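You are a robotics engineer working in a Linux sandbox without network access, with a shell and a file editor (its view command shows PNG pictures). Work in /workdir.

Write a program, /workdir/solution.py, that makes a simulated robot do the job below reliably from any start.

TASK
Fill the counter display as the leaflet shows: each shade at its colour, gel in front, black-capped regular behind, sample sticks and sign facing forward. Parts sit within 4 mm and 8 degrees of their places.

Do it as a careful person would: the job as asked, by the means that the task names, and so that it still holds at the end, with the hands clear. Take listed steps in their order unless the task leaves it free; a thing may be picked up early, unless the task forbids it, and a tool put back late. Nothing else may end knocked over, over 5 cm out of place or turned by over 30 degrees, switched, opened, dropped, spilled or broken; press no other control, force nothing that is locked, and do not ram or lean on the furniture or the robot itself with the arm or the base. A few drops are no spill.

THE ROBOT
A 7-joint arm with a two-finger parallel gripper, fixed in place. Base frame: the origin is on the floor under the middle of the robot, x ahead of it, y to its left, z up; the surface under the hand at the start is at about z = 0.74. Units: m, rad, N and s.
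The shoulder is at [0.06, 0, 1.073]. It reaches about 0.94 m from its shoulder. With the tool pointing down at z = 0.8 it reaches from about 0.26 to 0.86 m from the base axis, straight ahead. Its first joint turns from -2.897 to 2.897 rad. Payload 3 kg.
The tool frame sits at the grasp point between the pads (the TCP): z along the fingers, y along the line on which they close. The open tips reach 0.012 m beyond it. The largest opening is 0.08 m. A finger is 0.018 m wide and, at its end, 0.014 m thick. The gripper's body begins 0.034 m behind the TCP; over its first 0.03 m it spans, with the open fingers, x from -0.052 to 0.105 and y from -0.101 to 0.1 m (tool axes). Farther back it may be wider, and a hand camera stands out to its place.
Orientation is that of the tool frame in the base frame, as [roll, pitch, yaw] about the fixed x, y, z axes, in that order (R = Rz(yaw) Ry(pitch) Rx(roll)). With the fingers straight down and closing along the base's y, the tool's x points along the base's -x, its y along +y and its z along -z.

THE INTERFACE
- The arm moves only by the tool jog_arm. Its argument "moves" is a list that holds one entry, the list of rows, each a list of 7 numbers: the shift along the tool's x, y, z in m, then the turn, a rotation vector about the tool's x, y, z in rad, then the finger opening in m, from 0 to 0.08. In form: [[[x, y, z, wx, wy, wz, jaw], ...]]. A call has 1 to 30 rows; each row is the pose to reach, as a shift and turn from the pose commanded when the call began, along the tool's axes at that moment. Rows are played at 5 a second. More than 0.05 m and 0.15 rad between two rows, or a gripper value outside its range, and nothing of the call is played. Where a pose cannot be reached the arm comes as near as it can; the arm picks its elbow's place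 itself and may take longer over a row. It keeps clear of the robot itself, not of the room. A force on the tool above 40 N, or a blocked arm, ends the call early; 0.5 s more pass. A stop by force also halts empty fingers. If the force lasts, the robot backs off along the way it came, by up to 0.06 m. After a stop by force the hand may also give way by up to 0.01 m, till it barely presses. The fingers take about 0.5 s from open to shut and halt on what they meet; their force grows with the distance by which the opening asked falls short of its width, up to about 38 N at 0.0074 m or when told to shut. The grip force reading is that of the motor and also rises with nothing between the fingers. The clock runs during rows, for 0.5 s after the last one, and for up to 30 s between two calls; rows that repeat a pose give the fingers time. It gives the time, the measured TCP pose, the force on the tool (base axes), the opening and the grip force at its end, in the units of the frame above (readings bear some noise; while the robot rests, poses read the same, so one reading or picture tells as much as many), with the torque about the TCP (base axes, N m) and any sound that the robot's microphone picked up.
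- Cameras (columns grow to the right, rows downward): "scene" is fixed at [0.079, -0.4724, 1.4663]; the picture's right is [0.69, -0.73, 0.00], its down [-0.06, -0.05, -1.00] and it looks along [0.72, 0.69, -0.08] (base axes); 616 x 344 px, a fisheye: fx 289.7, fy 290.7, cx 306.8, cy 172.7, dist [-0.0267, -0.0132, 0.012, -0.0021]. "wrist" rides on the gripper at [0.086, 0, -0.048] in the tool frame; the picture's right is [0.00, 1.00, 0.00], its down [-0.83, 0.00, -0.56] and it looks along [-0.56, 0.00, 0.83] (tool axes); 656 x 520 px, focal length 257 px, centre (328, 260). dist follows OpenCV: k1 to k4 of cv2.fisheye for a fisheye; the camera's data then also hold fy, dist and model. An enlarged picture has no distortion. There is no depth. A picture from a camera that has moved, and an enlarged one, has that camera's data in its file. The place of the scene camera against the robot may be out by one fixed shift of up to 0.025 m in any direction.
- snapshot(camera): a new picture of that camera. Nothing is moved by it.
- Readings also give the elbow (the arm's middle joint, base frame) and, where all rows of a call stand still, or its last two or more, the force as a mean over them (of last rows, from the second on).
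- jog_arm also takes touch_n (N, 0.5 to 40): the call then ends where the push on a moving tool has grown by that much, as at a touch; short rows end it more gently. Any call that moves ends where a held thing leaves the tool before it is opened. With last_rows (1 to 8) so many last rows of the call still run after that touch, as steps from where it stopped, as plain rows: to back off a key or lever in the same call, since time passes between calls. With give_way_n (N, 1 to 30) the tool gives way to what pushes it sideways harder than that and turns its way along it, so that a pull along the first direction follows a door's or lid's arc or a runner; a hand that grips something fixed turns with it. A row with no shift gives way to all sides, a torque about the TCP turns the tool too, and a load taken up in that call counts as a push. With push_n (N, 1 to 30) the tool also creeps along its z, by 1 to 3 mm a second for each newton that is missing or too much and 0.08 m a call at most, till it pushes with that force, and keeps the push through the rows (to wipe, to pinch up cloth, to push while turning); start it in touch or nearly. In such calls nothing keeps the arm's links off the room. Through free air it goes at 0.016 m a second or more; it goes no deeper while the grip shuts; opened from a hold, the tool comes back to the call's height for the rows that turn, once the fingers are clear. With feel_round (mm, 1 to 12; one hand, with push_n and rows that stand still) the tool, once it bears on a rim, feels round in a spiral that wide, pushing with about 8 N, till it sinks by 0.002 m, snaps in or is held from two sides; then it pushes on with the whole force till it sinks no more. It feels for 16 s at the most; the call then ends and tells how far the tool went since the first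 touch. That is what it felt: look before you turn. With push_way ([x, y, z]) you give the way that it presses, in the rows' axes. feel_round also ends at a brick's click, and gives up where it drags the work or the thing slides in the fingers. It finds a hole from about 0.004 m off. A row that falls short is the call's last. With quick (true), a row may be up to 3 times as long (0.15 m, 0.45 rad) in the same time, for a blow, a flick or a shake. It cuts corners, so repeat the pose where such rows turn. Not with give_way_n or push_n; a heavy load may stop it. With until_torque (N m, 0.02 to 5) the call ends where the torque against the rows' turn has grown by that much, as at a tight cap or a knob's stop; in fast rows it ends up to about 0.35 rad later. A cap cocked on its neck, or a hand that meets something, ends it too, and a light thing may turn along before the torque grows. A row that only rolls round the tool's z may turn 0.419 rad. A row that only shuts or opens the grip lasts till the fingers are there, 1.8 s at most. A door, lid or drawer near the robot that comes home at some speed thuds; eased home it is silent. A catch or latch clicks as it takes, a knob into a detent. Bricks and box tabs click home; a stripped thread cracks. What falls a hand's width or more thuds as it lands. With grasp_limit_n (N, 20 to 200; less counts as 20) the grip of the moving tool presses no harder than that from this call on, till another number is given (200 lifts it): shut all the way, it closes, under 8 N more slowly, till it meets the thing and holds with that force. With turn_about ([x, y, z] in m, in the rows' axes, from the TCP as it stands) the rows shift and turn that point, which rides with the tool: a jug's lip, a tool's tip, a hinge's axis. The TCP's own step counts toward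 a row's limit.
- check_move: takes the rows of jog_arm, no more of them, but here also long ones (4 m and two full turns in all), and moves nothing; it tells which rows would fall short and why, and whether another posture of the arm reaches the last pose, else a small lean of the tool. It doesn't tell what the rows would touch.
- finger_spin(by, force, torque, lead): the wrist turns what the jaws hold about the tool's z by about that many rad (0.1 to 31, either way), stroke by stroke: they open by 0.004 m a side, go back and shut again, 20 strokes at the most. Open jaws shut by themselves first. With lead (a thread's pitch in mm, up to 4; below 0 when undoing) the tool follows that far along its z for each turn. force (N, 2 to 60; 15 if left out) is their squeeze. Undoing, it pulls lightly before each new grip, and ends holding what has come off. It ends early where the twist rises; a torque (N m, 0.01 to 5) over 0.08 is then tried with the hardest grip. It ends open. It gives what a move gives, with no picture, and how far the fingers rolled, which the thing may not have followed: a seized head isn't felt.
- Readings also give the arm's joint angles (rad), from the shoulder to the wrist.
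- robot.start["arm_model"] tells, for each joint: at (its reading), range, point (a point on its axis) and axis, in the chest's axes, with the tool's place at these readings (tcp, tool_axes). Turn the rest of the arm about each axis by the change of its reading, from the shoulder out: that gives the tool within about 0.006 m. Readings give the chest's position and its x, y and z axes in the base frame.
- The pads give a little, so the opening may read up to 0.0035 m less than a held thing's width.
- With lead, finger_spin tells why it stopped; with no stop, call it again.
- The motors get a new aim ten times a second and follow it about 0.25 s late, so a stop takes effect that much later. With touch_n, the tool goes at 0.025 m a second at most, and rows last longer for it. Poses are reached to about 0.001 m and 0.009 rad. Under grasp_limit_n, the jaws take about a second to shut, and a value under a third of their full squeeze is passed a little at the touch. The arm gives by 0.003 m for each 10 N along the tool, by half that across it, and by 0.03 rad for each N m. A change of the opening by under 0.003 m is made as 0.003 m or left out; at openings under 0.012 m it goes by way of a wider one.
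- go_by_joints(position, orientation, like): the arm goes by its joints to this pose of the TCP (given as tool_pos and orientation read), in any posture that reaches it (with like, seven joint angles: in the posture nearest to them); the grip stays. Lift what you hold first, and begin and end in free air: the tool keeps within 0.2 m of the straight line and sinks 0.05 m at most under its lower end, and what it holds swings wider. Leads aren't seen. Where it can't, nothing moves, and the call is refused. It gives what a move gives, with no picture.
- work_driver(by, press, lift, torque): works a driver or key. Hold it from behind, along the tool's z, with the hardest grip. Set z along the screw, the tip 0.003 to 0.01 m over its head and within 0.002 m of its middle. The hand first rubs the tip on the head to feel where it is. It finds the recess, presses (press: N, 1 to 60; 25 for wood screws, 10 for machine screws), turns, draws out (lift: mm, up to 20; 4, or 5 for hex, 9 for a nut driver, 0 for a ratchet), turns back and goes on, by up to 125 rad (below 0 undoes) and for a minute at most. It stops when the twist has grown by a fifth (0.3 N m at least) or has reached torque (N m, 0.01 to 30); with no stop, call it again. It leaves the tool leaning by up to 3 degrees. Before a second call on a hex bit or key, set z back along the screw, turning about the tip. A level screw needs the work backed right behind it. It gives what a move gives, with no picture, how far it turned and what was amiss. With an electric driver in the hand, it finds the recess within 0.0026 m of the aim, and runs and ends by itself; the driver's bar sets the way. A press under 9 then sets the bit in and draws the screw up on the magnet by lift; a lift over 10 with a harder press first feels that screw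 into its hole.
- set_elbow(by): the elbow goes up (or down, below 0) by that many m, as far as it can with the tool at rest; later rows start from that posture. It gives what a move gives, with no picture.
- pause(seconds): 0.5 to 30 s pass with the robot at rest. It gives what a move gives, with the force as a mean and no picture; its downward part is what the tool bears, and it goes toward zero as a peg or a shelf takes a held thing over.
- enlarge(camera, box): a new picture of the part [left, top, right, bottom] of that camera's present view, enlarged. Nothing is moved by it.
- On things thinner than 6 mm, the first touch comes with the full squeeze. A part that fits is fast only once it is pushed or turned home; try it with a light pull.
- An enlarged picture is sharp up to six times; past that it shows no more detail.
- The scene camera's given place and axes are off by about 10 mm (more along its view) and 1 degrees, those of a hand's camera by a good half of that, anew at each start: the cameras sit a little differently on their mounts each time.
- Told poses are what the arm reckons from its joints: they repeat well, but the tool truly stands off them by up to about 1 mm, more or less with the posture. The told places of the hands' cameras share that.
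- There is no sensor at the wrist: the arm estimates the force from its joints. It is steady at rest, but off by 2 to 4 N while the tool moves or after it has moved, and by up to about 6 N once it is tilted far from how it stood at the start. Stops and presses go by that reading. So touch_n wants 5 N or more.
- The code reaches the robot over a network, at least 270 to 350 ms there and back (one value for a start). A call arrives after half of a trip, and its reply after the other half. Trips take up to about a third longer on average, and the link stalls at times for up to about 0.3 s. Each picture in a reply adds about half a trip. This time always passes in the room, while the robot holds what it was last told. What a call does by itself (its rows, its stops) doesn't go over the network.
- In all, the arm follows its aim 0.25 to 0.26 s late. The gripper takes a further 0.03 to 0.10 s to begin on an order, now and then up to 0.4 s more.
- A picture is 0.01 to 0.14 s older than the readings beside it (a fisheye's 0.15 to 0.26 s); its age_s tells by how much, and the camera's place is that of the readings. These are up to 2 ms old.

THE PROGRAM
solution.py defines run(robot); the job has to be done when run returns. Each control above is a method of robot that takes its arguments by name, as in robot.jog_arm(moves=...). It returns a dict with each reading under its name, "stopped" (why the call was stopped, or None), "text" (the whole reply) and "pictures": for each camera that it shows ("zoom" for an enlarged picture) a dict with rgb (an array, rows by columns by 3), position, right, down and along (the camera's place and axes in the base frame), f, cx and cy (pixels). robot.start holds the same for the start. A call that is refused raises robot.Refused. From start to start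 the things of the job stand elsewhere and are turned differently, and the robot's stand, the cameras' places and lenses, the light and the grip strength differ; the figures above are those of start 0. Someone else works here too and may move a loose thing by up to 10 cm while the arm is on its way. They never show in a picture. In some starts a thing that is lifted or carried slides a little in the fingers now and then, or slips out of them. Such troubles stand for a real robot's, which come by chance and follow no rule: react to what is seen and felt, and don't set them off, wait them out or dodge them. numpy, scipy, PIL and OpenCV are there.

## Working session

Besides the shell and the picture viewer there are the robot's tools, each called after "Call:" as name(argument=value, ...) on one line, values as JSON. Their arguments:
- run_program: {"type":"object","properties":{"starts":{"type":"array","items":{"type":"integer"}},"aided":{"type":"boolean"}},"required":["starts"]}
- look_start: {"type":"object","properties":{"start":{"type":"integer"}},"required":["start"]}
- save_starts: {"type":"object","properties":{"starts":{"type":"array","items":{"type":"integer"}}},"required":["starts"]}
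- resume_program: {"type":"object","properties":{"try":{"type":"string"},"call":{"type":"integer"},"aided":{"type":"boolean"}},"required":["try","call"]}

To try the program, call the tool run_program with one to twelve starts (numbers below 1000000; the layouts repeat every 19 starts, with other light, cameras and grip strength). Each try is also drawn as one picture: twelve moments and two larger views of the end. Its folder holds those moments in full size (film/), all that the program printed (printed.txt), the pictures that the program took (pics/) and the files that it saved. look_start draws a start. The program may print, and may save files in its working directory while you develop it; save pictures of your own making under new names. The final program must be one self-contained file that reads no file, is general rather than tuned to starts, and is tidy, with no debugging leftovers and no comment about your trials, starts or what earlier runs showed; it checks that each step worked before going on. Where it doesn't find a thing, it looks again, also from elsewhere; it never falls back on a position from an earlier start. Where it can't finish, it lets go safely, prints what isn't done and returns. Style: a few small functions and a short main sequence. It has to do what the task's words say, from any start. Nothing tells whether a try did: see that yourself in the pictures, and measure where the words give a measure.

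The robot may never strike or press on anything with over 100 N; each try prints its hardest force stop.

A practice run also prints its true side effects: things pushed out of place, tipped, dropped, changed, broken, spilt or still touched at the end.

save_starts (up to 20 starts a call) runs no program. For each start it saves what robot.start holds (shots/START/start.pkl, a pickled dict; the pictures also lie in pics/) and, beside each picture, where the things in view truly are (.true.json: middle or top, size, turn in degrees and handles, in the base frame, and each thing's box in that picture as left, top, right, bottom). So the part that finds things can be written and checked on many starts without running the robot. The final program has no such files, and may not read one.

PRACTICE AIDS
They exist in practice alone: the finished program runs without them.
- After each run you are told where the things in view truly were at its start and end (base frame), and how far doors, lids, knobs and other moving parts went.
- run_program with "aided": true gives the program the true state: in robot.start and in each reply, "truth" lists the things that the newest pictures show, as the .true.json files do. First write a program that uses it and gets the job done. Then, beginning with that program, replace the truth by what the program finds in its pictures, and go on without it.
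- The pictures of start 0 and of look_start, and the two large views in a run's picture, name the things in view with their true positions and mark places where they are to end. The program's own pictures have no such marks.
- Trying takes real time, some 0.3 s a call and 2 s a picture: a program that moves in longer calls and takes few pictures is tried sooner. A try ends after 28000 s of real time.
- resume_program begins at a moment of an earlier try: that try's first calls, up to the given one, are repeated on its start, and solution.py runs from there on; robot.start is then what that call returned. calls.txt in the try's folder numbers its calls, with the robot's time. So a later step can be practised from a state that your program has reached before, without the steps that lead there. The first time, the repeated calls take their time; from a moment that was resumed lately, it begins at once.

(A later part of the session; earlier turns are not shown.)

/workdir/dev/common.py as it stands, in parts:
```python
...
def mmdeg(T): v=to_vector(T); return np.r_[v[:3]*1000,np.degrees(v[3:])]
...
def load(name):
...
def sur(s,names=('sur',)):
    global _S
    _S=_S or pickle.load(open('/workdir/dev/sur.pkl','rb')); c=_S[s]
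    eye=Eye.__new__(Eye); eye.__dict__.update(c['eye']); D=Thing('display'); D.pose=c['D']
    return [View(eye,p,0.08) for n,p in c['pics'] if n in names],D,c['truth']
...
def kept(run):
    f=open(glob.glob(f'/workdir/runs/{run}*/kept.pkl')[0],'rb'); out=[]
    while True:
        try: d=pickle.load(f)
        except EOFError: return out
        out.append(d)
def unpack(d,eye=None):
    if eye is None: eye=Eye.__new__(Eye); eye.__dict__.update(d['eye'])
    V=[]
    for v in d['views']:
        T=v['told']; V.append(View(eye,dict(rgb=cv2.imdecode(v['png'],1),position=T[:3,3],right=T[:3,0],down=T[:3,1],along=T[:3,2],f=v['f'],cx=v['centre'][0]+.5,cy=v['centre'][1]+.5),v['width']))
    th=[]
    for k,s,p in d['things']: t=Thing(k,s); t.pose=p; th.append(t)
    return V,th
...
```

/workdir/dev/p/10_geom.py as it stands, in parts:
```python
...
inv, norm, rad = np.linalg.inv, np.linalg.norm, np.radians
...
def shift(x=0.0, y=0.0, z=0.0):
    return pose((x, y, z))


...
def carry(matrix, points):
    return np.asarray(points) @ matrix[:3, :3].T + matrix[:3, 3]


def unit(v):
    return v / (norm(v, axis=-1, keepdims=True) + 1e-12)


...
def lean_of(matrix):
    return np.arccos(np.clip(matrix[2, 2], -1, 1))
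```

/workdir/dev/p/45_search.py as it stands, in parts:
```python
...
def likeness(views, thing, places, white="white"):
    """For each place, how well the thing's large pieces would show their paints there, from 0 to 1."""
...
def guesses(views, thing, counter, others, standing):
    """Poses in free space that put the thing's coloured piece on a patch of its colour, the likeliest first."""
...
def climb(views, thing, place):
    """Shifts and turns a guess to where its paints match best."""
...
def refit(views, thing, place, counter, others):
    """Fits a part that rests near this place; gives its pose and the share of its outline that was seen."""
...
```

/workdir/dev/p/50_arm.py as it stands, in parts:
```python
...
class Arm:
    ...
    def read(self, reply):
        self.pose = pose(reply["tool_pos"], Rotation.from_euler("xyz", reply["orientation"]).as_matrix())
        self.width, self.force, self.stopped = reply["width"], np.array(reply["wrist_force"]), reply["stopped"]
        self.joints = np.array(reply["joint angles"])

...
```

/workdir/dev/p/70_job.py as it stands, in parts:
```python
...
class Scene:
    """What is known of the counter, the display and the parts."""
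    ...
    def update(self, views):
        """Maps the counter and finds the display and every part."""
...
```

```bash
cd /workdir/dev; cat p/70_job.py
```

```text
# ---------------------------------------------------------------- the job

# Places of the hand over the board, with heading and tilt: to calibrate the camera, and to see the counter.
CALIBRATION = [((0, 0, 0.25), 1.4, 0), ((0, 0, 0.25), -1.4, 0), ((0, -0.06, 0.22), 0, 0.5)]
FRONT = ((0, -0.08, 0.3), 0, 0.2)
SURVEY = [FRONT, ((-0.22, -0.13, 0.27), 0, 0), ((-0.29, 0.02, 0.27), 0.2, 0),
          ((0.22, -0.13, 0.27), 0, 0), ((0.27, -0.02, 0.27), -0.4, 0.1)]
FARTHER = [((0.3, -0.18, 0.27), -1.3, 0), ((0.05, -0.17, 0.25), 0, -0.3), ((-0.3, -0.15, 0.27), 1.3, 0),
           ((-0.1, 0.1, 0.28), 1.4, 0), ((0.05, 0.05, 0.28), -1.2, 0.2)]
# Offsets along and across the row at which a foot is tried on its hole, in units of the hole's play.
TRIES = [(0, 0), (0, -1), (0, 1), (0, 0), (1, -2), (-1, 2), (0, 0), (-1, -1), (1, 1), (0, 0), (0, -3), (0, 3),
         (0, 0), (0, -5), (0, 5), (0, 0), (2, 0), (-2, 0), (0, 0), (0, -4), (0, 4), (0, 0), (0, -2), (0, 2)]
YAWS = np.arange(24) * np.pi / 12
HOVER = 0.05


class Scene:
    """What is known of the counter, the display and the parts."""

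    def __init__(self):
        self.display, self.counter = Thing("display"), None
        self.parts = [Thing("sign")] + [Thing(kind, shade) for kind in ("stick", "regular", "gel") for shade in SHADES]

    def others(self, *leave_out):
        return [thing for thing in [self.display] + self.parts if thing.pose is not None and thing not in leave_out]

    def relief(self, *leave_out):
        return Relief(self.counter, self.others(*leave_out))

    def seat(self, part):
        y, rim, depth = ROWS[part.kind]
        return self.display.pose @ shift(COLUMN.get(part.shade, 0) * MM, y * MM, (rim - depth) * MM)

    def calibrate(self, views):
        """Learns the camera's true place on the hand, and its colour cast, from the display."""
        display, eye = self.display, views[0].eye
        eye.error = np.eye(4)
        sights = [(view.told[:3, :3], place) for view in views[:4] if (place := spot_display(view, display)) is not None]
        if len(sights) < 2:
            return False
        # Each view puts the display off by the camera's shift, turned as the camera was.
        terms = np.vstack([np.c_[np.eye(3)[:, :2], -axes] for axes, _ in sights])
        x = np.linalg.lstsq(terms, np.ravel([place[:3, 3] - COUNTER_Z * UP for _, place in sights]), rcond=None)[0]
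        eye.error, display.pose = shift(*x[2:]), along((*x[:2], COUNTER_Z), UP, sights[0][1][:3, 0])
        eye.gain = colour_cast(views, display)
        for view in views:
            view.develop()
        display.pose, share = fit(views, display, display.pose, (10, 10, 6, 0.1, 0.1, 2),
                                  reaches=(10, 8, 6, 4, 3, 2, 1, 1), calibrate=True)
        #D note('display', mmdeg(display.pose), share, 'eye', mmdeg(eye.error), 'from', x[2:] * 1000); keep('cal', views, [display])
        return share > 0.6

    def check_display(self, views):
        """Tells whether the views show the display where it was, and refines its pose."""
        place, share = fit(views, self.display, self.display.pose, (1.5, 1.5, 0.7, 0.2, 0.2, 0.4),
                           self.others(self.display), reaches=(3, 2, 1, 1))
        #D note('  display', share, mmdeg(inv(self.display.pose) @ place)[:3])
        if share > 0.4:
            self.display.pose = place
        return share > 0.4

    def check_seat(self, views, part):
        """Notes whether the views show the part home in its hole; gives the pose in which they show it there."""
        seat = self.seat(part)
        place, share = refit(views, part, seat, self.counter, self.others(part))
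        off = carry(inv(seat) @ place, part.middle) - part.middle
        part.seated = share > 0.42 and norm(off) < 5.5 * MM and lean_of(place) < rad(7)
        #D if part.seated or share > 0.3: note('  seat', part.name, part.seated, share, off * 1000, mmdeg(inv(seat) @ place)[3:])
        return place if part.seated or share > 0.6 else None

    def update(self, views):
        """Maps the counter and finds the display and every part."""
        display = self.display
        if not self.check_display(views):
            display.pose = next((place for view in views if (place := spot_display(view, display)) is not None), display.pose)
            self.check_display(views)
        self.counter = Counter(self.counter.frame if self.counter else display.pose, views)
        for part in self.parts:
            place = self.check_seat(views, part) if part.tried else None
            if place is None:
                place, match = find(views, part, self.counter, self.others(part))
                #D if match < 0.62 or lean_of(place) > 0.2 or (part.pose is not None and not alike(part.pose, place, 0.005, 4)): note('  found', part.name, match, None if place is None else mmdeg(inv(self.counter.frame) @ place))
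                place = place if match > 0.5 else None
            part.pose = place
        #D keep('survey', views, self.others())

    def spots(self, shoulder, avoid=()):
        """Free, level places on the counter or the board within easy reach, each with a cost."""
        counter = self.counter
        edges = cv2.morphologyEx(counter.board, cv2.MORPH_GRADIENT, disc(CELL)) > 0
        taken = np.vstack([counter.grid[(self.relief().heights + counter.fringe > 0.012) | edges][::5], *avoid])
        found = []
        for x, y in itertools.product(np.arange(-0.32, 0.41, 0.04), np.arange(-0.24, 0.01, 0.04)):
            place = counter.frame @ shift(x, y)
            room, reach = norm(taken[:, :2] - place[:2, 3], axis=1).min(), norm(place[:2, 3] - shoulder[:2])
            if room > 0.055:
                found.append((raised(place, counter.floor(place[:3, 3]) - place[2, 3]),
                              20 * max(0.11 - room, 0) + 10 * max(abs(reach - 0.54) - 0.04, 0)))
        return sorted(found, key=lambda pair: pair[1])[:8]


class Hand:
    """Taking, carrying and placing one part at a time."""

    def __init__(self, arm, scene):
        self.arm, self.scene = arm, scene
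        self.part = self.grip = self.origin = None  # what is held, its pose in the tool's frame, and where it was
        self.blocked = []  # tool poses at which the hand met something

    def way(self, start, end, part=None, grip=None):
        hand = hand_points(0.034 if part else round(max(self.arm.width, self.arm.jaw), 3))
        if part:
            hand = np.vstack([hand, carry(grip, crust(*zip(part.points.min(0) / MM, part.points.max(0) / MM)))])
        return route(self.arm, self.scene.relief(part), start, end, hand, 0.012 if part else 0.016)

    def travel(self, target):
        corners = self.way(self.arm.aim, target, self.part, self.grip) if self.scene.counter else [target]
        self.arm.go(*corners, step=0.03 if self.part else 0.04, rest=2)

    def holding(self):
        return self.part is not None and self.arm.width > (1.5 if self.part.kind == "sign" else 7) * MM

    def bring(self, place, **options):
        """Moves the held part to a pose; gives how high above it the foot ends."""
        self.arm.move(place @ inv(self.grip), **options)
        if not self.holding():
            raise Trouble(f"the {self.part.name} slipped out")
        return (self.arm.pose @ self.grip - place)[2, 3]

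    def take(self, part, grasp):
        """Picks a part up after a last look; tells whether it was still near enough for this grasp."""
        arm, scene = self.arm, self.scene
        self.travel(raised(part.pose @ grasp.tool, HOVER))
        view = arm.look(carry(part.pose, part.points), 0.02)
        place, share = refit([view], part, part.pose, scene.counter, scene.others(part))
        if share < 0.6 and not upright(part):  # it may have rolled
            rolled = refit([view], part, climb([view], part, part.pose), scene.counter, scene.others(part))
            place, share = max((place, share), rolled, key=lambda pair: pair[1])
        #D note('  look', share, mmdeg(inv(part.pose) @ place)); keep('look', [view], [part], place=place)
        if share < 0.45:
            raise Trouble(f"the {part.name} is not where it was")
        moved, part.pose = np.abs(spine(part, place) - spine(part, part.pose)).max(), place
        if moved > 6 * MM:
            return False
        tool, arm.jaw = place @ grasp.tool, grasp.width + GAP_TO_TAKE
        arm.go(raised(tool, HOVER - 5 * MM), rest=3)
        if not arm.move(tool, step=0.005, touch_n=9):
            self.blocked.append(tool)
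            #D note('  blocked', mmdeg(inv(tool) @ arm.pose), arm.force, arm.stopped[:30])
            raise Trouble(f"the hand met something on its way to the {part.name}")
        arm.grip(0)
        #D note('  grip', arm.width * 1000, arm.force, arm.joints)
        if abs(arm.width - grasp.width + MM) > min(4 * MM, 0.5 * grasp.width):
            raise Trouble(f"the fingers missed the {part.name}")
        self.part, self.grip, self.origin = part, inv(grasp.hold), place
        return True

    def corner(self):
        """The x of the held sign's end that is under the camera."""
        return 0.12 * np.sign(self.grip[0, 0])

    def measure(self, *also):
        """Fits the held part in a new view that also shows these points."""
        part = self.part
        shown = [(self.corner(), 0, z) for z in (0, part.length)] if part.kind == "sign" else part.points
        view = self.arm.look(np.vstack([carry(self.arm.pose @ self.grip, shown), *also]), 0.008)
        best = view.tool @ self.grip, 0.4
        for pitch in (0,) if part.kind == "sign" else (0, 8, -8, 18, -18):
            if best[1] < 0.65:
                found = fit([view], part, view.tool @ turn(y=rad(pitch)) @ self.grip, (3, 0.5, 3, 0.4, 4, 0.4),
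                            pivot=view.tool, reaches=(10, 6, 4, 3, 2, 1, 1))
                best = max(best, (found[0], found[1] - 0.1 * bool(pitch)), key=lambda pair: pair[1])
        #D note('  held', best[1], mmdeg(inv(view.tool) @ best[0] @ inv(self.grip)))
        part.pose, self.grip = best[0], inv(view.tool) @ best[0]
        #D keep('held', [view], [part, self.scene.display])
        return view

    def release(self):
        self.part.pose, self.part, self.blocked = self.arm.pose @ self.grip, None, []
        self.arm.grip(max(self.arm.width + GAP_TO_LEAVE + MM, 0.014))
        self.arm.go(raised(self.arm.aim, HOVER), step=0.02, rest=2)

    def set_down(self, goal):
        self.travel(raised(goal, 0.02) @ inv(self.grip))
        if lean_of(goal) < 0.5:
            self.measure()
        self.bring(raised(goal, 0.008), step=0.01)
        short = self.bring(raised(goal, -0.01), step=1.5 * MM, touch_n=6)
        #D note('  set down', short * 1000 - 10)
        self.release()

    def tipped(self, mouth, outward, depth, tilt):
        """The held sign's pose with its near corner down in the slot and its far corner up."""
        side = np.sign(self.corner())
        return (raised(mouth, -depth * MM) @ shift(self.corner() + side * outward * MM)
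                @ turn(y=side * rad(tilt)) @ shift(-self.corner()))

    def enter(self, mouth):
        """Tries the held part's foot on a hole and lowers it to the bottom; tells whether it got there."""
        sign, depth = self.part.kind == "sign", ROWS[self.part.kind][2] * MM
        first = self.tipped(mouth, -5, 0, 4) if sign else mouth
        self.bring(raised(first, 4 * MM), step=0.01, rest=2)
        short = self.bring(raised(first, -3 * MM), step=MM, rest=2, pressing=True)
        #D note('  try end', mmdeg(inv(first) @ self.arm.pose @ self.grip), self.arm.force)
        if short > 1.5 * MM:
            return False
        if not sign:
            short = self.bring(raised(mouth, -depth - 5 * MM), step=MM, touch_n=7)
            #D note('  bottom', mmdeg(inv(mouth) @ self.arm.pose @ self.grip), self.arm.force)
            return short < 9 * MM
        # With the near corner against the end of the slot, the far corner clears the other end.
        for stage in ((-5, 12, 4), (3, 12, 4), (3, 16, 0.5), (0, 17, 0)):
            short = self.bring(self.tipped(mouth, *stage), step=MM, angle=0.006, touch_n=14, pressing=True)
            #D note('  stage', stage, mmdeg(inv(self.tipped(mouth, *stage)) @ self.arm.pose @ self.grip), self.arm.force, self.arm.stopped and 'STOP')
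            if short > 4 * MM:
                return False
        # Left leaning forward in its slot, the sign leaves more room at the racks behind it.
        self.bring(raised(mouth, -depth) @ turn(x=rad(1.8)), step=MM, pressing=True)
        return True

    def slot_in(self, goal, in_display=True):
        """Puts the held part into a hole, looking again and shifting a little while it won't go in."""
        part, display = self.part, self.scene.display
        mouth = inv(display.pose) @ raised(goal, ROWS[part.kind][2] * MM)
        play, hover = (1.0 if part.bottle else 0.35) * MM, 0.04 if part.kind == "stick" else 0.014
        above = self.tipped(mouth, -5, hover / -MM, 4) if part.kind == "sign" else raised(mouth, hover)
        self.travel(display.pose @ above @ inv(self.grip))
        for k, (x, y) in enumerate(TRIES):
            if not (x or y) or part.kind == "sign":
                self.bring(display.pose @ above, step=0.01, rest=2)
                beside = mouth[:3, 3] + [(-0.06, -0.03, 0), (0.06, -0.03, 0)]
                view = self.measure(*carry(display.pose, beside[:2 * (part.kind != "sign")]))
                if in_display and not self.scene.check_display([view]):
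                    raise Trouble("the display is not where it was")
            if self.enter(display.pose @ shift(x * play, y * play) @ mouth):
                return self.release()
            lowest = carry(self.arm.aim @ self.grip, part.points)[:, 2].min()
            self.arm.move(raised(self.arm.aim, (display.pose @ mouth)[2, 3] + 7 * MM - lowest), step=0.004)
        raise Trouble(f"the {part.name} does not go in")

    def insert(self, goal):
        part, scene = self.part, self.scene
        part.tried = True
        self.slot_in(goal)
        if part.kind == "sign":
            self.travel(hand_at(scene.display.pose, *FRONT))
        view = self.arm.look(carry(scene.seat(part), part.points))
        part.pose = scene.check_seat([view], part)
        #D keep('seat', [view], [part])

    def let_go(self):
        """Puts back what is still held, or at least lowers it onto what is under it, and clears the hand."""
        with contextlib.suppress(Trouble):
            if self.holding() and (self.part.bottle or lean_of(self.origin) > 0.5):
                self.set_down(self.origin)
            elif self.holding():
                self.slot_in(along(self.origin[:3, 3], UP, self.origin[:3, 0]), in_display=False)
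        if self.holding():
            self.arm.move(raised(self.arm.aim, COUNTER_Z - self.arm.aim[2, 3]), step=0.004, touch_n=6)
        if self.part:
            self.part.pose, self.part = None, None
        if self.arm.jaw == 0:
            self.arm.grip(self.arm.width + GAP_TO_TAKE)
        self.arm.rise(0.24)


class Job:
    """Looks, and decides what to move where."""

    def __init__(self, robot):
        self.arm, self.scene = Arm(robot), Scene()
        self.hand = Hand(self.arm, self.scene)

    def views_from(self, stops):
        scene, views = self.scene, []
        for stop in stops:
            with contextlib.suppress(Trouble):
                self.hand.travel(hand_at(scene.counter.frame if scene.counter else scene.display.pose, *stop))
            if self.arm.jaw < 0.08:
                self.arm.grip(0.08)
            views.append(self.arm.look())
        return views

    def get_bearings(self):
        """Swings round until the display is in view, calibrates the camera on it and finds the parts."""
        arm, scene = self.arm, self.scene
        azimuth = np.arctan2(*arm.pose[1::-1, 3])
        for swing in (None, 0, -0.5, 0.5, -1, 1, -1.5, 1.5):
            if swing is not None:
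                arm.move(hand_at(turn(z=azimuth + swing - np.pi / 2), (0, 0.44, COUNTER_Z + 0.34)))
            scene.display.pose = spot_display(arm.look(), scene.display)
            if scene.display.pose is not None:
                views = self.views_from(CALIBRATION + SURVEY)
                if scene.calibrate(views):
                    scene.update(views)
                    return True
        return False

    def search(self, part):
        """Surveys the counter anew, and from more sides if that does not show the part."""
        views = []
        for stops in (SURVEY, FARTHER):
            self.unwind()
            views += self.views_from(stops)
            self.scene.update(views)
            if part.pose is not None:
                return

    def unwind(self):
        """Brings the elbow back up, in front of the display, if it has wandered off to the side."""
        if abs(self.arm.joints[2]) > 0.8:
            rest = hand_at(self.scene.counter.frame, (0, -0.1, 0.32))
            with contextlib.suppress(Trouble):
                self.hand.travel(rest)
            self.arm.unwind(rest)

    def moves(self, part, avoid=()):
        """The moves that would bring a part on, the most direct first: grasps, goals and how to finish.

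        With points to avoid, a standing part is only set aside.
        """
        scene, hand = self.scene, self.hand
        spots, ahead = scene.spots(self.arm.shoulder, avoid), scene.display.pose[:3, 1]

        def seats(grasp):
            goals = [scene.seat(part) @ turn(z=yaw) for yaw in (YAWS if part.bottle else [0])]
            return [(goal, part.bottle * (1 + (goal @ grasp.hold)[:3, 0] @ ahead)) for goal in goals]

        def standing(_):
            return [(spot @ turn(z=yaw), cost) for spot, cost in spots for yaw in YAWS[::2]]

        def lying(_):
            """With the top end to the arm's left, from where it is easily stood up."""
            axis, middle = part.pose[:3, 2], carry(part.pose, part.middle)
            centred = shift(-middle[0], -middle[1], -carry(part.pose, part.points)[:, 2].min()) @ part.pose
            return [(shift(*spot[:3, 3]) @ turn(z=np.arctan2(*spot[1::-1, 3]) + rad(100) - np.arctan2(*axis[1::-1])) @ centred, cost)
                    for spot, cost in spots]

        if upright(part):
            return [(standing_grasps(part), *((standing, hand.set_down) if len(avoid) else (seats, hand.insert)))]
        return [(lying_grasps(part, True), *((standing, hand.set_down) if part.bottle else (seats, hand.insert))),
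                (lying_grasps(part, False), lying, hand.set_down)]

    def choose(self, part, grasps, goals, ignored=()):
        """The best grasp and goal that the arm can follow, or None."""
        arm, hand, shunned = self.arm, self.hand, [] if ignored else list(self.hand.blocked)
        for grasp, goal in itertools.islice(plans(arm, self.scene.relief(part, *ignored), part, grasps, goals, shunned), 12):
            take, leave = part.pose @ grasp.tool, goal @ grasp.hold
            there = hand.way(arm.aim, raised(take, HOVER)) + [take]
            if arm.reaches(*there, *hand.way(take, raised(leave, 0.03), part, inv(grasp.hold)), leave):
                return grasp, goal
            shunned.append(leave if arm.reaches(*there) else take)
        return None

    def advance(self, part, avoid=()):
        """Makes one move with a part; tells whether there was room for one."""
        self.unwind()
        for grasps, goals, finish in self.moves(part, avoid):
            plan = self.choose(part, grasps, goals)
            if plan:
                if self.hand.take(part, plan[0]):
                    finish(plan[1])
                return True
        return False

    def make_room(self, part):
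        """Sets aside a loose bottle that is in the way of the part's next move."""
        loose = [other for other in self.scene.others(part) if other.bottle and not other.seated]
        for grasps, goals, _ in self.moves(part):
            plan = self.choose(part, grasps, goals, loose)
            if plan:
                swept = self.arm.points(part.pose @ plan[0].tool, hand_points(plan[0].width + GAP_TO_TAKE))
                swept = swept[swept[:, 2] < swept[:, 2].min() + 0.1]
                loose.sort(key=lambda other: norm(swept[:, None] - spine(other, other.pose), axis=2).min())
                #D note('make room', [other.name for other in loose[:3]])
                return any(self.advance(other, swept) for other in loose[:3])
        return False

    def fill(self, part):
        """Gets one part into its place, by as many moves as that takes."""
        unsure = False
        for _ in range(10):
            try:
                if unsure or part.pose is None:
                    self.search(part)
                unsure = False
                if part.seated or part.pose is None or not (self.advance(part) or self.make_room(part)):
                    #D if not part.seated: note('GIVE UP', part.name)
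                    return
            except (Trouble, self.arm.robot.Refused) as trouble:
                print(f"{part.name}: {trouble}")
                #D note('TROUBLE', str(trouble)[:150]); keep('trouble', [self.arm.look()], [])
                self.hand.let_go()
                unsure = True

    def review(self):
        """Looks the display over from the front and both sides; gives the parts that are not home."""
        self.unwind()
        self.scene.update(self.views_from(SURVEY[1::2] + [FRONT]))
        return [part for part in self.scene.parts if not part.seated]


def run(robot):
    job = Job(robot)
    left = job.scene.parts
    if job.get_bearings():
        for _ in range(3):
            for part in left:
                job.fill(part)
            left = job.review()
            if not left:
                break
    print("Not done: " + ", ".join(part.name for part in left) if left else "The display is filled.")
```

```bash
cd /workdir/dev; cat x_log.py x_drop.py x_drop1.py build.sh brief.sh t33.py common.py
```

```text
import pickle, time
np.set_printoptions(precision=2,suppress=True,linewidth=200)
LOG=open('log.txt','w'); KEPT=[]; CALLS=[0,{}]
def mmdeg(T): v=to_vector(T); return np.r_[v[:3]*1000,np.degrees(v[3:])]
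def note(*a): print(f'[{CALLS[0]}]',*[f'{x:.2f}' if isinstance(x,(float,np.floating)) else x for x in a],file=LOG,flush=True)
def keep(tag,views,things,**kw):
    import zlib
    V=[dict(png=cv2.imencode('.png',v.raw)[1],told=v.told,f=v.f,centre=v.centre,width=2*abs(v.fingers[0].points[0,1])+0.001) for v in views]
    with open('kept.pkl','ab') as f: pickle.dump(dict(tag=tag,call=CALLS[0],views=V,eye=dict(views[0].eye.__dict__),things=[(t.kind,t.shade,t.pose) for t in things],truth=CALLS[1],**kw),f)
class Counted:
    def __init__(s,r): s.r=r; s.start=r.start; s.Refused=r.Refused
    def __getattr__(s,n):
        def f(**k):
            CALLS[0]+=1; r=getattr(s.r,n)(**k)
            CALLS[1].update({t['name']:t for t in r.get('truth') or []})
            if n!='check_move' and ((r.get('stopped') and 'as much as was asked' not in r['stopped']) or 'ound' in r['text']): note('  !',n,(r.get('stopped') or '')[:150],[l for l in r['text'].splitlines() if 'ound' in l])
            return r
        return f
_run=run
def run(robot):
    t=time.process_time(); _run(Counted(robot)); note('end cpu',time.process_time()-t)
def brief(T):
    z=T[:3,2]; return '(%.0f %.0f %.0f h%.0f t%.0f>%.0f)'%(*T[:3,3]*1000,np.degrees(np.arctan2(-T[1,1],-T[0,1])),np.degrees(np.arccos(-z[2])),np.degrees(np.arctan2(-z[0],z[1])))


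_travel=Hand.travel; DROP={}; RNG=[None]
def travel(self,target):
    if self.part is None or self.part.name not in DROP: return _travel(self,target)
    arm=self.arm; lo,hi=DROP.pop(self.part.name)
    poses=path([arm.aim,*self.way(arm.aim,target,self.part,self.grip)],0.03,0.12,2)
    k=int(np.clip(RNG[0].uniform(lo,hi)*len(poses),2,len(poses)-2))
    if k>26:
        arm.read(arm.robot.jog_arm(moves=arm.rows(poses[:k-20]))); arm.aim=poses[k-21]; poses=poses[k-20:]; k=20
    rows=arm.rows(poses[:k+2]+[poses[k+1]]*2)
    for r in rows[0][k-1:]: r[6]=arm.width+0.008
    arm.read(arm.robot.jog_arm(moves=rows)); arm.aim=arm.pose; arm.grip(0)
    note('INJECTED DROP',self.part.name,k,len(poses),mmdeg(inv(self.scene.counter.frame)@poses[k-1]@self.grip))
    raise Trouble('the arm was stopped (injected)')
Hand.travel=travel
def truth_of(part):
    key=f'{part.shade} '+{'stick':'sample','gel':'gel','regular':'regular'}[part.kind]
    return next((t for n,t in CALLS[1].items() if all(w in n for w in key.split())),None)
def run(robot):
    RNG[0]=np.random.default_rng(int(abs(robot.start['tool_pos'][1])*1e5))
    job=Job(Counted(robot)); sc=job.scene
    if not job.get_bearings(): return
    job.fill(sc.parts[0])
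    for part in sc.parts[1:7]+[p for p in sc.parts[7:] if p.pose is not None and upright(p) and p.shade!='purple'][1::3]:
        DROP[part.name]=(0.08,0.95)
        try: job.advance(part)
        except Trouble as t: note('TROUBLE',t); job.hand.let_go()
    job.unwind(); V=job.views_from(SURVEY+FARTHER); sc.update(V)
    for part in sc.parts[1:7]:
        t=truth_of(part); note(part.name,t)
        if t:
            c=np.array(t['centre']); L=carry(inv(sc.counter.frame),c)
            job.views_from([((L[0],min(L[1],0.1),0.25),0,0.2)])
            keep('close',[job.arm.look(c+np.array([[.05,.05,0],[-.05,-.05,0],[.05,-.05,0],[-.05,.05,0]]))],[part])
#!/bin/bash
# build.sh dev|final [extra files appended after the parts]; lines with "#D " are dev-only
cd /workdir; mode=$1; shift
if [ $mode = dev ]; then cat dev/p/*.py dev/x_log.py "$@" | sed 's/#D //' > solution.py
else cat dev/p/*.py | grep -v '#D ' > solution.py; fi
python3 -c "import ast;ast.parse(open('solution.py').read())"; wc -l solution.py
#!/bin/bash
# brief.sh run... : the unusual lines of a log
for r in "$@"; do for d in /workdir/runs/$r*/; do echo "== $(basename $d) tries $(grep -c 'try end' $d/log.txt) takes $(grep -c '  grip' $d/log.txt) $(tail -1 $d/log.txt | cut -c1-40)"
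grep "TROUBLE\|GIVE\|  !\|blocked\|make room\|seat .* False\|STOP" $d/log.txt | grep -v "arm was stopped" | cut -c1-${W:-120} | head -${N:-14}; done; done
exec(open('/workdir/dev/common.py').read())
# regression: first surveys
_find=find
def find(views,thing,counter,others):
    r=_find(views,thing,counter,others); M[thing.name]=r[1]; return r
for r in sys.argv[1:]:
    M={}; t0=time.time(); sc=Scene()
    if '_' in r:
        K=kept(r); d=[d for d in K if d['tag']=='survey'][0]; V,th=unpack(d); sc.display.pose=th[0].pose; ref={t.name:carry(t.pose,t.middle) for t in th}
    else:
        V,D,T=sur(int(r),('cal','sur')); sc.display.pose=D.pose
        ref={p.name:next((t['centre'] for n,t in T.items() if (n.startswith(p.shade+' '+{'stick':'sample'}.get(p.kind,p.kind)) if p.shade else 'sign' in n)),None) for p in sc.parts}
    sc.update(V); bad=[]
    for p in sc.parts:
        if p.pose is None: bad.append(p.name+' MISSING %.2f'%M[p.name])
        elif ref.get(p.name) is not None and norm(carry(p.pose,p.middle)-ref[p.name])>0.004: bad.append(p.name+' off %.0f %.2f'%(norm(carry(p.pose,p.middle)-ref[p.name])*1000,M[p.name]))
    print(r,'%.0fs'%(time.time()-t0),'min %.2f'%min(M.values()),bad,flush=True)
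import glob,pickle,sys,time,json
exec(''.join(open(f).read() for f in sorted(glob.glob('/workdir/dev/p/*.py'))))
from PIL import Image
np.set_printoptions(precision=2,suppress=True,linewidth=200)
def toolpose(r): return pose(r['tool_pos'],Rotation.from_euler('xyz',r['orientation']).as_matrix())
def pic(r): return list(r['pictures'].values())[0]
def mmdeg(T): v=to_vector(T); return np.r_[v[:3]*1000,np.degrees(v[3:])]
def overlay(view,things,crop=None,scale=1,floor=0,others=()):
    im=cv2.resize(view.raw,None,fx=scale,fy=scale,interpolation=cv2.INTER_CUBIC); allp=[]
    for t in things:
        for paint,P,N in outline_points(view,t,t.pose,[o for o in list(things)+list(others) if o is not t],floor):
            U=(view.pixels(carry(t.pose,P))+.5)*scale-.5; allp.append(U)
            for u in U: cv2.circle(im,tuple(np.rint(u*16).astype(int)),12,(255,0,0) if paint not in('pink','orange') else (0,255,255),-1,cv2.LINE_AA,4)
    if crop and allp:
        U=np.vstack(allp); c=(U.min(0)+U.max(0))/2
        im=cv2.getRectSubPix(im,crop,tuple(map(float,np.rint(c))))
    return im
def sheet(ims,cols,name='dev/m.png',rot=True):
    h=max(i.shape[0] for i in ims);w=max(i.shape[1] for i in ims)
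    S=np.zeros((h*((len(ims)+cols-1)//cols),w*cols,3),np.uint8)
    for j,i in enumerate(ims): S[j//cols*h:j//cols*h+i.shape[0],j%cols*w:j%cols*w+i.shape[1]]=i[::-1,::-1] if rot else i
    Image.fromarray(S).save('/workdir/'+name)
def survey_data(s):
    d=pickle.load(open(f'/workdir/runs/006_start{s}/out.pkl','rb'))
    eye=Eye(toolpose(d['start']),d['start']['pictures']['wrist'])
    cal=[View(eye,pic(r),0.08) for n,r in d['out'] if n=='cal']
    D=Thing('display'); D.pose=spot_display(cal[0],D)
    eye.gain=colour_cast(cal,D)
    for v in cal: v.develop()
    D.pose,q=fit(cal,D,D.pose,(10,10,6,0.3,0.3,2),reaches=(6,4,3,2,1,1),calibrate=True)
    truth={t['name']:t for n,r in [(0,d['start'])]+d['out'] for t in r['truth']}
    return d,eye,D,q,truth
def load(name):
    d=pickle.load(open('/workdir/'+name,'rb')); eye=Eye.__new__(Eye); eye.__dict__.update(d['eye'])
    def up(v):
        if isinstance(v,dict) and v.get('view'):
            T=v['told']; return View(eye,dict(rgb=v['rgb'],position=T[:3,3],right=T[:3,0],down=T[:3,1],along=T[:3,2],f=v['f'],cx=v['centre'][0]+.5,cy=v['centre'][1]+.5),v['width'])
        if isinstance(v,list): return [up(x) for x in v]
        if isinstance(v,dict): return {k:up(x) for k,x in v.items()}
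        return v
    d=up(d); d['eye']=eye; return d
_S=None
def sur(s,names=('sur',)):
    global _S
    _S=_S or pickle.load(open('/workdir/dev/sur.pkl','rb')); c=_S[s]
    eye=Eye.__new__(Eye); eye.__dict__.update(c['eye']); D=Thing('display'); D.pose=c['D']
    return [View(eye,p,0.08) for n,p in c['pics'] if n in names],D,c['truth']
def ortho(V,F,z=0,xr=(-.6,.6),yr=(-.45,.4),step=.002):
    g=np.stack(np.meshgrid(np.arange(*xr,step),np.arange(*yr,step)[::-1],[z]),-1)[:,:,0]; W=carry(F,g)
    best=np.full(g.shape[:2],9.);out=np.zeros(g.shape,np.uint8)
    for v in V:
        u=v.pixels(W); d=norm(W-v.origin(),axis=-1); ok=(v.at(v.free,u)>0)&(d<best); best[ok]=d[ok]
        for c in range(3): out[...,c][ok]=v.at(v.raw[...,c],u)[ok]
    for x in np.arange(-.6,.61,.1):
        for y in np.arange(-.4,.41,.1): cv2.circle(out,(int((x-xr[0])/step),int((yr[1]-y)/step)),2,(255,0,0),-1)
    return out
def kept(run):
    f=open(glob.glob(f'/workdir/runs/{run}*/kept.pkl')[0],'rb'); out=[]
    while True:
        try: d=pickle.load(f)
        except EOFError: return out
        out.append(d)
def unpack(d,eye=None):
    if eye is None: eye=Eye.__new__(Eye); eye.__dict__.update(d['eye'])
    V=[]
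    for v in d['views']:
        T=v['told']; V.append(View(eye,dict(rgb=cv2.imdecode(v['png'],1),position=T[:3,3],right=T[:3,0],down=T[:3,1],along=T[:3,2],f=v['f'],cx=v['centre'][0]+.5,cy=v['centre'][1]+.5),v['width']))
    th=[]
    for k,s,p in d['things']: t=Thing(k,s); t.pose=p; th.append(t)
    return V,th
class FakeRobot:
    def __init__(s,start):
        s.start=pickle.load(open(sorted(glob.glob('/workdir/shots/*/start.pkl'))[0],'rb')); s.Refused=RuntimeError
    def check_move(s,moves): return dict(text='')
def job_from(run,call=None,tag='survey'):
    K=kept(run); S=[d for d in K if d['tag']=='survey']; d=S[0] if call is None else [d for d in S if d['call']<=call][-1]
    V,th=unpack(d); job=Job(FakeRobot(0)); sc=job.scene
    sc.display.pose=th[0].pose; sc.counter=Counter(unpack(S[0])[1][0].pose,V)
    for p in sc.parts:
        p.pose=next((t.pose for t in th if t.name==p.name),None)
    return job,V,K
def part_of(job,name): return next(p for p in job.scene.parts if p.name==name)
def brief(T):
    z=T[:3,2]; return '(%.0f %.0f %.0f h%.0f t%.0f>%.0f)'%(*T[:3,3]*1000,np.degrees(np.arctan2(-T[1,1],-T[0,1])),np.degrees(np.arccos(-z[2])),np.degrees(np.arctan2(-z[0],z[1])))
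```

```bash
cd /workdir/dev; ls p_bak012; sed -n '/^def likeness/,/^def disc/p;/^def patches/,$p' p_bak012/4*.py | head -130; cat t30.py; cat t34.py | head -30
```

```text
10_geom.py
20_shapes.py
30_view.py
40_find.py
45_search.py
50_arm.py
60_plan.py
70_job.py
def likeness(views, thing, places):
    """For each place, how well the thing's large pieces would show their paints there, from 0 to 1."""
    scores, chance = [], np.random.default_rng(0)
    for paint, points in thing.pieces:
        if np.ptp(points[:, 2]) > 15 * MM and np.ptp(points[:, 0]) > 0:
            middle = (points.min(0) + points.max(0)) / 2
            probes = middle + (chance.choice(points, 24) - middle) * chance.uniform(0.45, 0.95, (24, 1))
            total, shown = painted(views, paint, np.array([carry(place, probes) for place in places]))
            scores.append(total.sum(1) / (shown.sum(1) + 3))
    return np.prod(scores, axis=0) ** (1 / len(scores))


def disc(radius):
exec(open('/workdir/dev/common.py').read())
# finder on drop data: t30 nviews run...
def tr(d,p):
    key=p.shade+' '+{'stick':'sample','gel':'gel','regular':'regular'}[p.kind]
    return next((t for n,t in d['truth'].items() if n.startswith(key)),None)
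_find=find
def find(views,thing,counter,others):
    t=time.time(); r=_find(views,thing,counter,others); M[thing.name]=(r[1],time.time()-t,r[0]); return r
ims=[]
for r in sys.argv[2:]:
    job,V0,K=job_from(r); d=[d for d in K if d['tag']=='survey'][-1]; V,th=unpack(d); V=V[:int(sys.argv[1])]; sc=job.scene; M={}
    sc.parts[0].pose=th[1].pose
    drops=[' '.join(l.split()[3:5]) for l in open(glob.glob(f'/workdir/runs/{r}*/log.txt')[0]) if 'INJ' in l]
    for p in sc.parts:
        if p.name in drops: p.pose=None
    sc.parts[0].tried=True
    sc.update(V)
    for p in sc.parts:
        if p.name in drops:
            t=tr(d,p); m,dt,P=M[p.name]
            if P is None: print(r[4:],p.name,'none'); continue
            e='' if t is None else '%5.1f mm tilt %3.0f vs %s'%(norm(carry(P,p.middle)-t['centre'])*1000,np.degrees(lean_of(P)),t.get('tilt'))
            print(r[4:],'%-15s %.2f %4.1fs'%(p.name,m,dt),e,'up %.2f'%-P[2,1] if p.kind=='stick' else '')
exec(open('/workdir/dev/common.py').read())
# rack slots
class Rk: kind='display'; side=lambda s,*a:0
for r in ['013_start26','013_start29','013_start31','013_start34']:
    K=kept(r); F=[d for d in K if d['tag']=='survey'][0]['things'][0][2]; V,th=unpack([d for d in K if d['tag']=='survey'][-1])
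    V+= [unpack(d)[0][0] for d in K if d['tag'] in('close','look')]
    for x,y,w,h in [(x,144.5,6.4,1.5) for x in (-271,-228,-185,185,228,271)]:
        t=Rk(); t.pieces=[box('dark',(-w,w),(-h,h),(0,))]; t.looks=[t.pieces]; P=F@shift(x*MM,y*MM,0.026)
        U=[v for v in V if v.f>400 and v.at(v.free,v.pixels(P[None,:3,3]))[0]]
        if U:
            p,s=fit(U,t,P,(2,2,0.1,.01,.01,.01),reaches=(2,2,1,1))
            if s>0.6: print(r[-2:],x,len(U),'%.2f'%s,mmdeg(inv(F)@p)[:3],end=' | ')
    print()
```

```bash
cd /workdir/dev; cat > t35.py <<'E'
exec(open('/workdir/dev/common.py').read())
def find(views, thing, counter, others):
    def judged(guess):
        place, share = refit(views, thing, guess, counter, others)
        return place, np.sqrt(share * likeness(views, thing, [place])[0]), share
    best = (None, 0.0,0); log=[]
    for standing, tries, enough in ((True, 8, 0.6), (False, 40, 0.76)):
        t0=time.time(); n=0
        for guess in guesses(views, thing, counter, others, standing)[:tries] if best[1] <= 0.6 else ():
            if best[1] <= enough:
                n+=1
                best = max(best, judged(climb(views, thing, guess) if standing or thing.bottle else guess), key=lambda pair: pair[1])
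        if n and best[0] is not None:
            r=REF.get(thing.name)
            log.append('%s n%d m%.2f sh%.2f lean%.0f off%s %.1fs'%('S' if standing else 'F',n,best[1],best[2],np.degrees(lean_of(best[0])),None if r is None else np.round((carry(best[0],thing.middle)-r)*1000),time.time()-t0))
    if len(log)>1 or (REF.get(thing.name) is not None and norm(carry(best[0],thing.middle)-REF[thing.name])>0.004): print('  ',thing.name,log,flush=True)
    return best[:2]
for r in sys.argv[1:]:
    sc=Scene(); print(r)
    V,D,T=sur(int(r),('cal','sur')); sc.display.pose=D.pose
    REF={p.name:next((t['centre'] for n,t in T.items() if (n.startswith(p.shade+' '+{'stick':'sample'}.get(p.kind,p.kind)) if p.shade else 'sign' in n)),None) for p in sc.parts}
    sc.update(V)
E
(python3 t35.py 2 7 > /tmp/a.txt &  python3 t35.py 6 9 12 > /tmp/b.txt; wait); cat /tmp/a.txt /tmp/b.txt
```

```text
2
   yellow stick ['S n1 m0.65 sh0.53 lean0 off[2. 5. 1.] 0.4s']
   orange regular ['S n6 m0.60 sh0.49 lean0 off[-1.  1.  1.] 1.4s', 'F n11 m0.60 sh0.49 lean0 off[-1.  1.  1.] 4.4s']
   yellow gel ['S n8 m0.57 sh0.44 lean0 off[-1.  0.  0.] 2.7s', 'F n36 m0.58 sh0.45 lean2 off[-0.  0.  0.] 13.5s']
   green gel ['S n8 m0.32 sh0.18 lean0 off[179. -62.  26.] 3.0s', 'F n15 m0.65 sh0.55 lean71 off[-2.  1.  4.] 7.0s']
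7
   sign ['S n8 m0.55 sh0.38 lean2 offNone 2.0s', 'F n24 m0.55 sh0.38 lean2 offNone 8.4s']
   orange stick ['S n1 m0.81 sh0.77 lean2 off[4. 2. 0.] 0.4s']
   blue stick ['S n1 m0.69 sh0.64 lean0 off[4. 3. 0.] 0.5s']
   blue regular ['S n6 m0.57 sh0.46 lean0 off[ 2. -0.  1.] 1.8s', 'F n10 m0.57 sh0.46 lean0 off[ 2. -0.  1.] 5.1s']
   orange gel ['S n4 m0.27 sh0.13 lean0 off[-184.  620.   32.] 1.6s', 'F n21 m0.53 sh0.36 lean35 off[-4.  1. 11.] 9.0s']
   green gel ['S n1 m0.67 sh0.57 lean0 off[4. 3. 0.] 0.6s']
   purple gel ['S n7 m0.37 sh0.27 lean0 offNone 2.8s', 'F n9 m0.67 sh0.54 lean85 offNone 5.5s']
6
   yellow regular ['S n8 m0.20 sh0.10 lean0 off[-2. 15. 26.] 2.0s', 'F n30 m0.76 sh0.71 lean92 off[1. 0. 0.] 9.0s']
   blue regular ['S n6 m0.58 sh0.43 lean0 off[0. 0. 0.] 1.7s', 'F n6 m0.58 sh0.43 lean0 off[0. 0. 0.] 3.7s']
   green gel ['S n7 m0.24 sh0.13 lean0 off[  92. -159.   23.] 2.6s', 'F n21 m0.59 sh0.47 lean82 off[-5.  0.  8.] 8.8s']
9
   blue stick ['S n1 m0.77 sh0.74 lean0 off[4. 0. 0.] 0.4s']
   blue regular ['S n8 m0.59 sh0.44 lean0 off[ 1. -0.  0.] 2.3s', 'F n7 m0.59 sh0.44 lean0 off[ 1. -0.  0.] 4.2s']
   pink gel ['S n3 m0.58 sh0.49 lean0 off[1. 0. 0.] 1.2s', 'F n15 m0.58 sh0.49 lean0 off[1. 0. 0.] 6.7s']
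   green gel ['S n4 m0.25 sh0.14 lean0 off[  85. -118.   23.] 1.6s', 'F n20 m0.62 sh0.48 lean83 off[-1. -0.  5.] 8.9s']
   purple gel ['S n4 m0.32 sh0.21 lean0 offNone 1.7s', 'F n1 m0.77 sh0.70 lean90 offNone 2.8s']
12
   yellow regular ['S n8 m0.19 sh0.11 lean0 off[ 107. -190.   27.] 2.1s', 'F n30 m0.67 sh0.55 lean101 off[ 2. -1. -5.] 9.5s']
   orange gel ['S n3 m0.59 sh0.67 lean0 off[ 0. -0.  0.] 1.2s', 'F n15 m0.59 sh0.67 lean0 off[ 0. -0.  0.] 6.9s']
```

```bash
cd /workdir/dev; sed -n '/def draw/,$p' p_bak012/45_search.py; python3 - <<'E'
exec(open('/workdir/dev/common.py').read())
for s in (0,2,3,4,6,7,8,9,12,13,14,17,18):
    try: V,D,T=sur(s)
    except Exception as e: print(s,'none'); continue
    print(s,[(n[:14],t.get('tilt'),mmdeg(inv(D.pose)@shift(*t['centre']))[:3].round()) for n,t in T.items() if (t.get('tilt') or 0)>20])
E
```

```text
    def draw(self, heights, place, pieces):
        for piece in pieces:
            cells, z = self.cells(carry(place, piece.points))
            layer = np.zeros_like(heights)
            cv2.fillConvexPoly(layer, cv2.convexHull(np.int32(cells * 16)), float(z.max()), shift=4)
            np.maximum(heights, layer, out=heights)
        return heights


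def guesses(views, thing, counter, stances):
    """Poses that put the thing's coloured piece on a patch of its colour, the likeliest first."""
    paint, points = next(piece for piece in thing.pieces if piece.paint not in ("white", "dark"))
    middle, axes = (points.min(0) + points.max(0)) / 2, pose(axes=counter.frame[:3, :3])
    grid = counter.grid[::2, ::2] + UP * carry(stances[0], middle)[2]
    total, shown = painted(views, paint, grid)
    layer = np.float32(total / (shown + 1))
    layer = cv2.GaussianBlur(layer, (0, 0), 1.2) - 0.7 * cv2.GaussianBlur(layer, (0, 0), 6)
    peaks = (layer > 0.06) & (layer == cv2.dilate(layer, np.ones((5, 5)))) & (counter.clutter[::2, ::2] < 0.05)
    places = [pose(spot, (axes @ stance)[:3, :3]) @ shift(*-middle)
              for spot in grid[peaks][np.argsort(-layer[peaks])[:25]] for stance in stances]
    return [places[k] for k in np.argsort(-likeness(views, thing, places))] if places else []


def spine(thing, place):
    return carry(place, np.outer(np.linspace(0.1, 0.9, 5), UP * thing.length))


def climb(views, thing, place):
    """Slides and turns a guess over the counter to where its paints match best."""
    chance, size = np.random.default_rng(0), np.ptp(thing.points, axis=0).max()
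    for spread in (0.1, 0.05, 0.025):
        centre = shift(*carry(place, thing.middle))
        steps = chance.normal(size=(60, 3)) * spread * (1, 1, lean_of(place) > 0.5 or size > 0.2)
        places = [place] + [centre @ shift(x * size, y * size) @ turn(z=2 * a) @ inv(centre) @ place for x, y, a in steps]
        place = places[np.argmax(likeness(views, thing, places))]
    return place


def refit(views, thing, place, counter, others):
    """Fits a part that rests near this place; gives its pose and the share of its outline that was seen."""
    floor, doubt, hidden = counter.floor(place[:3, 3]), (8, 8, 3, 5, 5, 8), 0.0
    display = next(other for other in others if other.kind == "display")
    if lean_of(place) < 0.5 and np.all(np.abs((inv(display.pose) @ place)[:2, 3]) < (0.158, 0.08)):
        doubt, hidden = (2, 2, 3, 2, 2, 0.3), place[2, 3] + ROWS[thing.kind][2] * MM
    elif lean_of(place) < 0.5 and thing.bottle:
        place, doubt = raised(place, floor - place[2, 3]), (8, 8, 0.3, 0.2, 0.2, 0.1)
    elif lean_of(place) < 0.5:  # in a rack
        place, hidden = raised(place, floor - place[2, 3]), floor + 0.02
        doubt = (8, 8, 0.3, 2, 2, 4 if thing.kind == "sign" else 0.3)
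    return fit(views, thing, place, doubt, others, pivot=shift(*carry(place, thing.middle)),
               reaches=(10, 6, 3, 2, 1.5, 1) if doubt[0] > 2 else (6, 4, 2, 1.5, 1), floor=hidden)


def find(views, thing, counter, others):
    """The pose of a part that stands or lies anywhere on the counter, and how well it matches."""
    def judged(guess):
        place, share = refit(views, thing, guess, counter, others)
        return place, np.sqrt(share * likeness(views, thing, [place])[0])

    rest = 16.5 * MM if thing.bottle else 3 * MM
    lying = [turn(z=a) @ shift(z=rest + BOARD / 2) @ turn(x=side * np.pi / 2)
             for a in np.arange(16) * np.pi / 8 for side in ((1,) if thing.bottle else (1, -1))]
    taken = np.array([point for other in others for point in spine(other, other.pose)])
    best = (None, 0.0) if thing.pose is None else judged(thing.pose)
    for stances in ([shift(z=BOARD / 2 if thing.bottle else BOARD)], lying):
        tried = []
        for guess in guesses(views, thing, counter, stances) if best[1] <= 0.6 else ():
            line = spine(thing, guess)
            if len(tried) == 8 or best[1] > 0.6:
                break
            if norm(taken[:, None] - line, axis=2).min() > 0.017 and all(np.abs(line - old).max() > 0.025 for old in tried):
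                tried.append(line)
                best = max(best, judged(climb(views, thing, guess)), key=lambda pair: pair[1])
    return best
0 [('orange regular', 90, array([-370.,    4.,   16.]))]
2 [('green gel test', 82, array([-354.,   67.,   21.]))]
3 [('orange regular', 98, array([-364.,   17.,   14.]))]
4 none
6 [('yellow regular', 90, array([374., -70.,  16.])), ('green gel test', 90, array([-366.,  108.,   15.]))]
7 [('orange gel tes', 92, array([ 343., -156.,   16.]))]
8 [('green regular ', 97, array([378.,  47.,  14.]))]
9 [('green gel test', 90, array([-369.,  114.,   15.]))]
12 [('yellow regular', 90, array([ 264., -168.,   16.]))]
13 [('green regular ', 90, array([367.,  44.,  14.]))]
14 [('green regular ', 90, array([365.,  62.,  15.])), ('blue gel teste', 92, array([-160., -172.,   15.]))]
17 [('green gel test', 90, array([-355.,   90.,   15.]))]
18 [('yellow regular', 90, array([ 280., -165.,   16.])), ('green regular ', 98, array([377.,  60.,  14.]))]
```

```bash
cd /workdir/dev; cp -r p p_bak013; cat ed.py; python3 - <<'E'
import json,glob
for f in sorted(glob.glob('/workdir/shots/0/pics/*.true.json')):
    d=json.load(open(f)); L=d if isinstance(d,list) else d.get('things',d)
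    for t in L:
        if not any(w in t['name'] for w in('gel','regular','sample')): print(f[-22:],{k:v for k,v in t.items() if k not in('box',)})
E
```

```text
def sub(path,a,b):
    p='/workdir/dev/p/'+path; s=open(p).read(); assert s.count(a)>=1,(path,a); open(p,'w').write(s.replace(a,b))
cs/000_scene.true.json {'name': 'stepped counter display', 'centre': [0.541, 0.413, 0.774], 'size': [0.316, 0.159, 0.052], 'yaw': -45.0, 'tilt': 0, 'foot_top_z': [0.748, 0.8]}
cs/000_wrist.true.json {'name': 'stepped counter display', 'centre': [0.541, 0.413, 0.774], 'size': [0.316, 0.159, 0.052], 'yaw': -45.0, 'tilt': 0, 'foot_top_z': [0.748, 0.8]}
```

View /workdir/start0/pics/000_wrist.png

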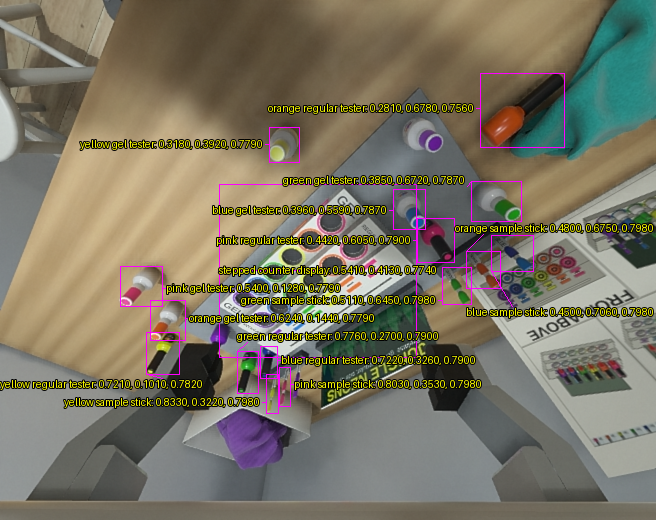

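```bash
cd /workdir/dev; cat > t36.py <<'E'
exec(open('/workdir/dev/common.py').read())
for r in sys.argv[1:]:
    K=kept(r); F=[d for d in K if d['tag']=='survey'][0]['things'][0][2]; V,th=unpack([d for d in K if d['tag']=='survey'][-1])
    sift=cv2.SIFT_create(contrastThreshold=0.02); fs=[sift.detectAndCompute(cv2.resize(cv2.cvtColor(v.raw,cv2.COLOR_RGB2GRAY),None,fx=2,fy=2,interpolation=cv2.INTER_CUBIC),None) for v in V]; P=[]
    for i,j in itertools.combinations(range(len(V)),2):
        for m,n in cv2.BFMatcher().knnMatch(fs[i][1],fs[j][1],k=2):
            if m.distance<0.72*n.distance:
                rays=[]
                for v,k in((V[i],fs[i][0][m.queryIdx]),(V[j],fs[j][0][m.trainIdx])):
                    T=inv(F)@v.told@v.eye.error; u=(np.array(k.pt)+.5)/2-.5; rays.append((T[:3,3],T[:3,:3]@unit(np.r_[(u-v.centre)/v.f,1])))
                (a,d),(b,e)=rays; s=np.linalg.lstsq(np.c_[d,-e],b-a,rcond=None)[0]; p,q=a+s[0]*d,b+s[1]*e
                if norm(p-q)<0.002 and d@e<0.985 and s.min()>0.12: P.append((p+q)/2)
    P=np.array(P)*1000; print(r,len(P))
    for y0 in range(180,341,30):
        print(' y',y0,[ (lambda z: '%4.0f'%np.percentile(z,80) if len(z)>2 else '   .')(P[(P[:,1]>=y0)&(P[:,1]<y0+30)&(P[:,0]>=x0)&(P[:,0]<x0+60),2]) for x0 in range(-480,480,60)])
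E
python3 t36.py 013_start26 013_start29 013_start31 | tr -d "',"
```

```text
013_start26 1053
 y 180 [   .    .    .    .  179    .    .    .    .    .    .    .    .    .    .    .]
 y 210 [  52   63   61   53   56    .    .    .    .    .    .    .    .    .    .    .]
 y 240 [ 133   86  114  115   76   83    .    .    .    .    .    .    .    .    .    .]
 y 270 [ 172  167  157  147  121  144    .    .    .    .    .    .    .    .    .    .]
 y 300 [ 220  191  165  186  177  169    .    .    .    .    .    .    .    .    .    .]
 y 330 [   .    .    .    .    .    .    .    .    .    .    .    .    .    .    .    .]
013_start29 998
 y 180 [   .    .    .    .    .    .    .    .    .    .    .    .    .    .    .    .]
 y 210 [  58   58   54   58   58    .    .    .    .    .    .    .    .    .    .    .]
 y 240 [  86   79  100   77   88    .    .    .    .    .    .    .    .    .    .    .]
 y 270 [  47  159  123  127  157    .    .    .    .    .    .    .    .    .    .    .]
 y 300 [ 169  172  174  173  175    .    .    .    .    .    .    .    .    .    .    .]
 y 330 [   .    .    .    .    .    .    .    .    .    .    .    .    .    .    .    .]
013_start31 1273
 y 180 [   .    .   75    .  184    .    .    .    .    .    .    .    .    .    .    .]
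 y 210 [  51   58   52   55   62    .    .    .    .    .    .    .    .    .    .    .]
 y 240 [  75   77  115  117  119    .    . -512    .    .    .    .    .    .    .    .]
 y 270 [ 163  163  156  161  168  139    .    .    .    .    .    .    .    .    .    .]
 y 300 [ 181  197  185  184  180    .    .    .    .    .    .    .    .    .    .    .]
 y 330 [   .  235    .    .    .    .    .    .    .    .    .    .    .    .    .    .]
```

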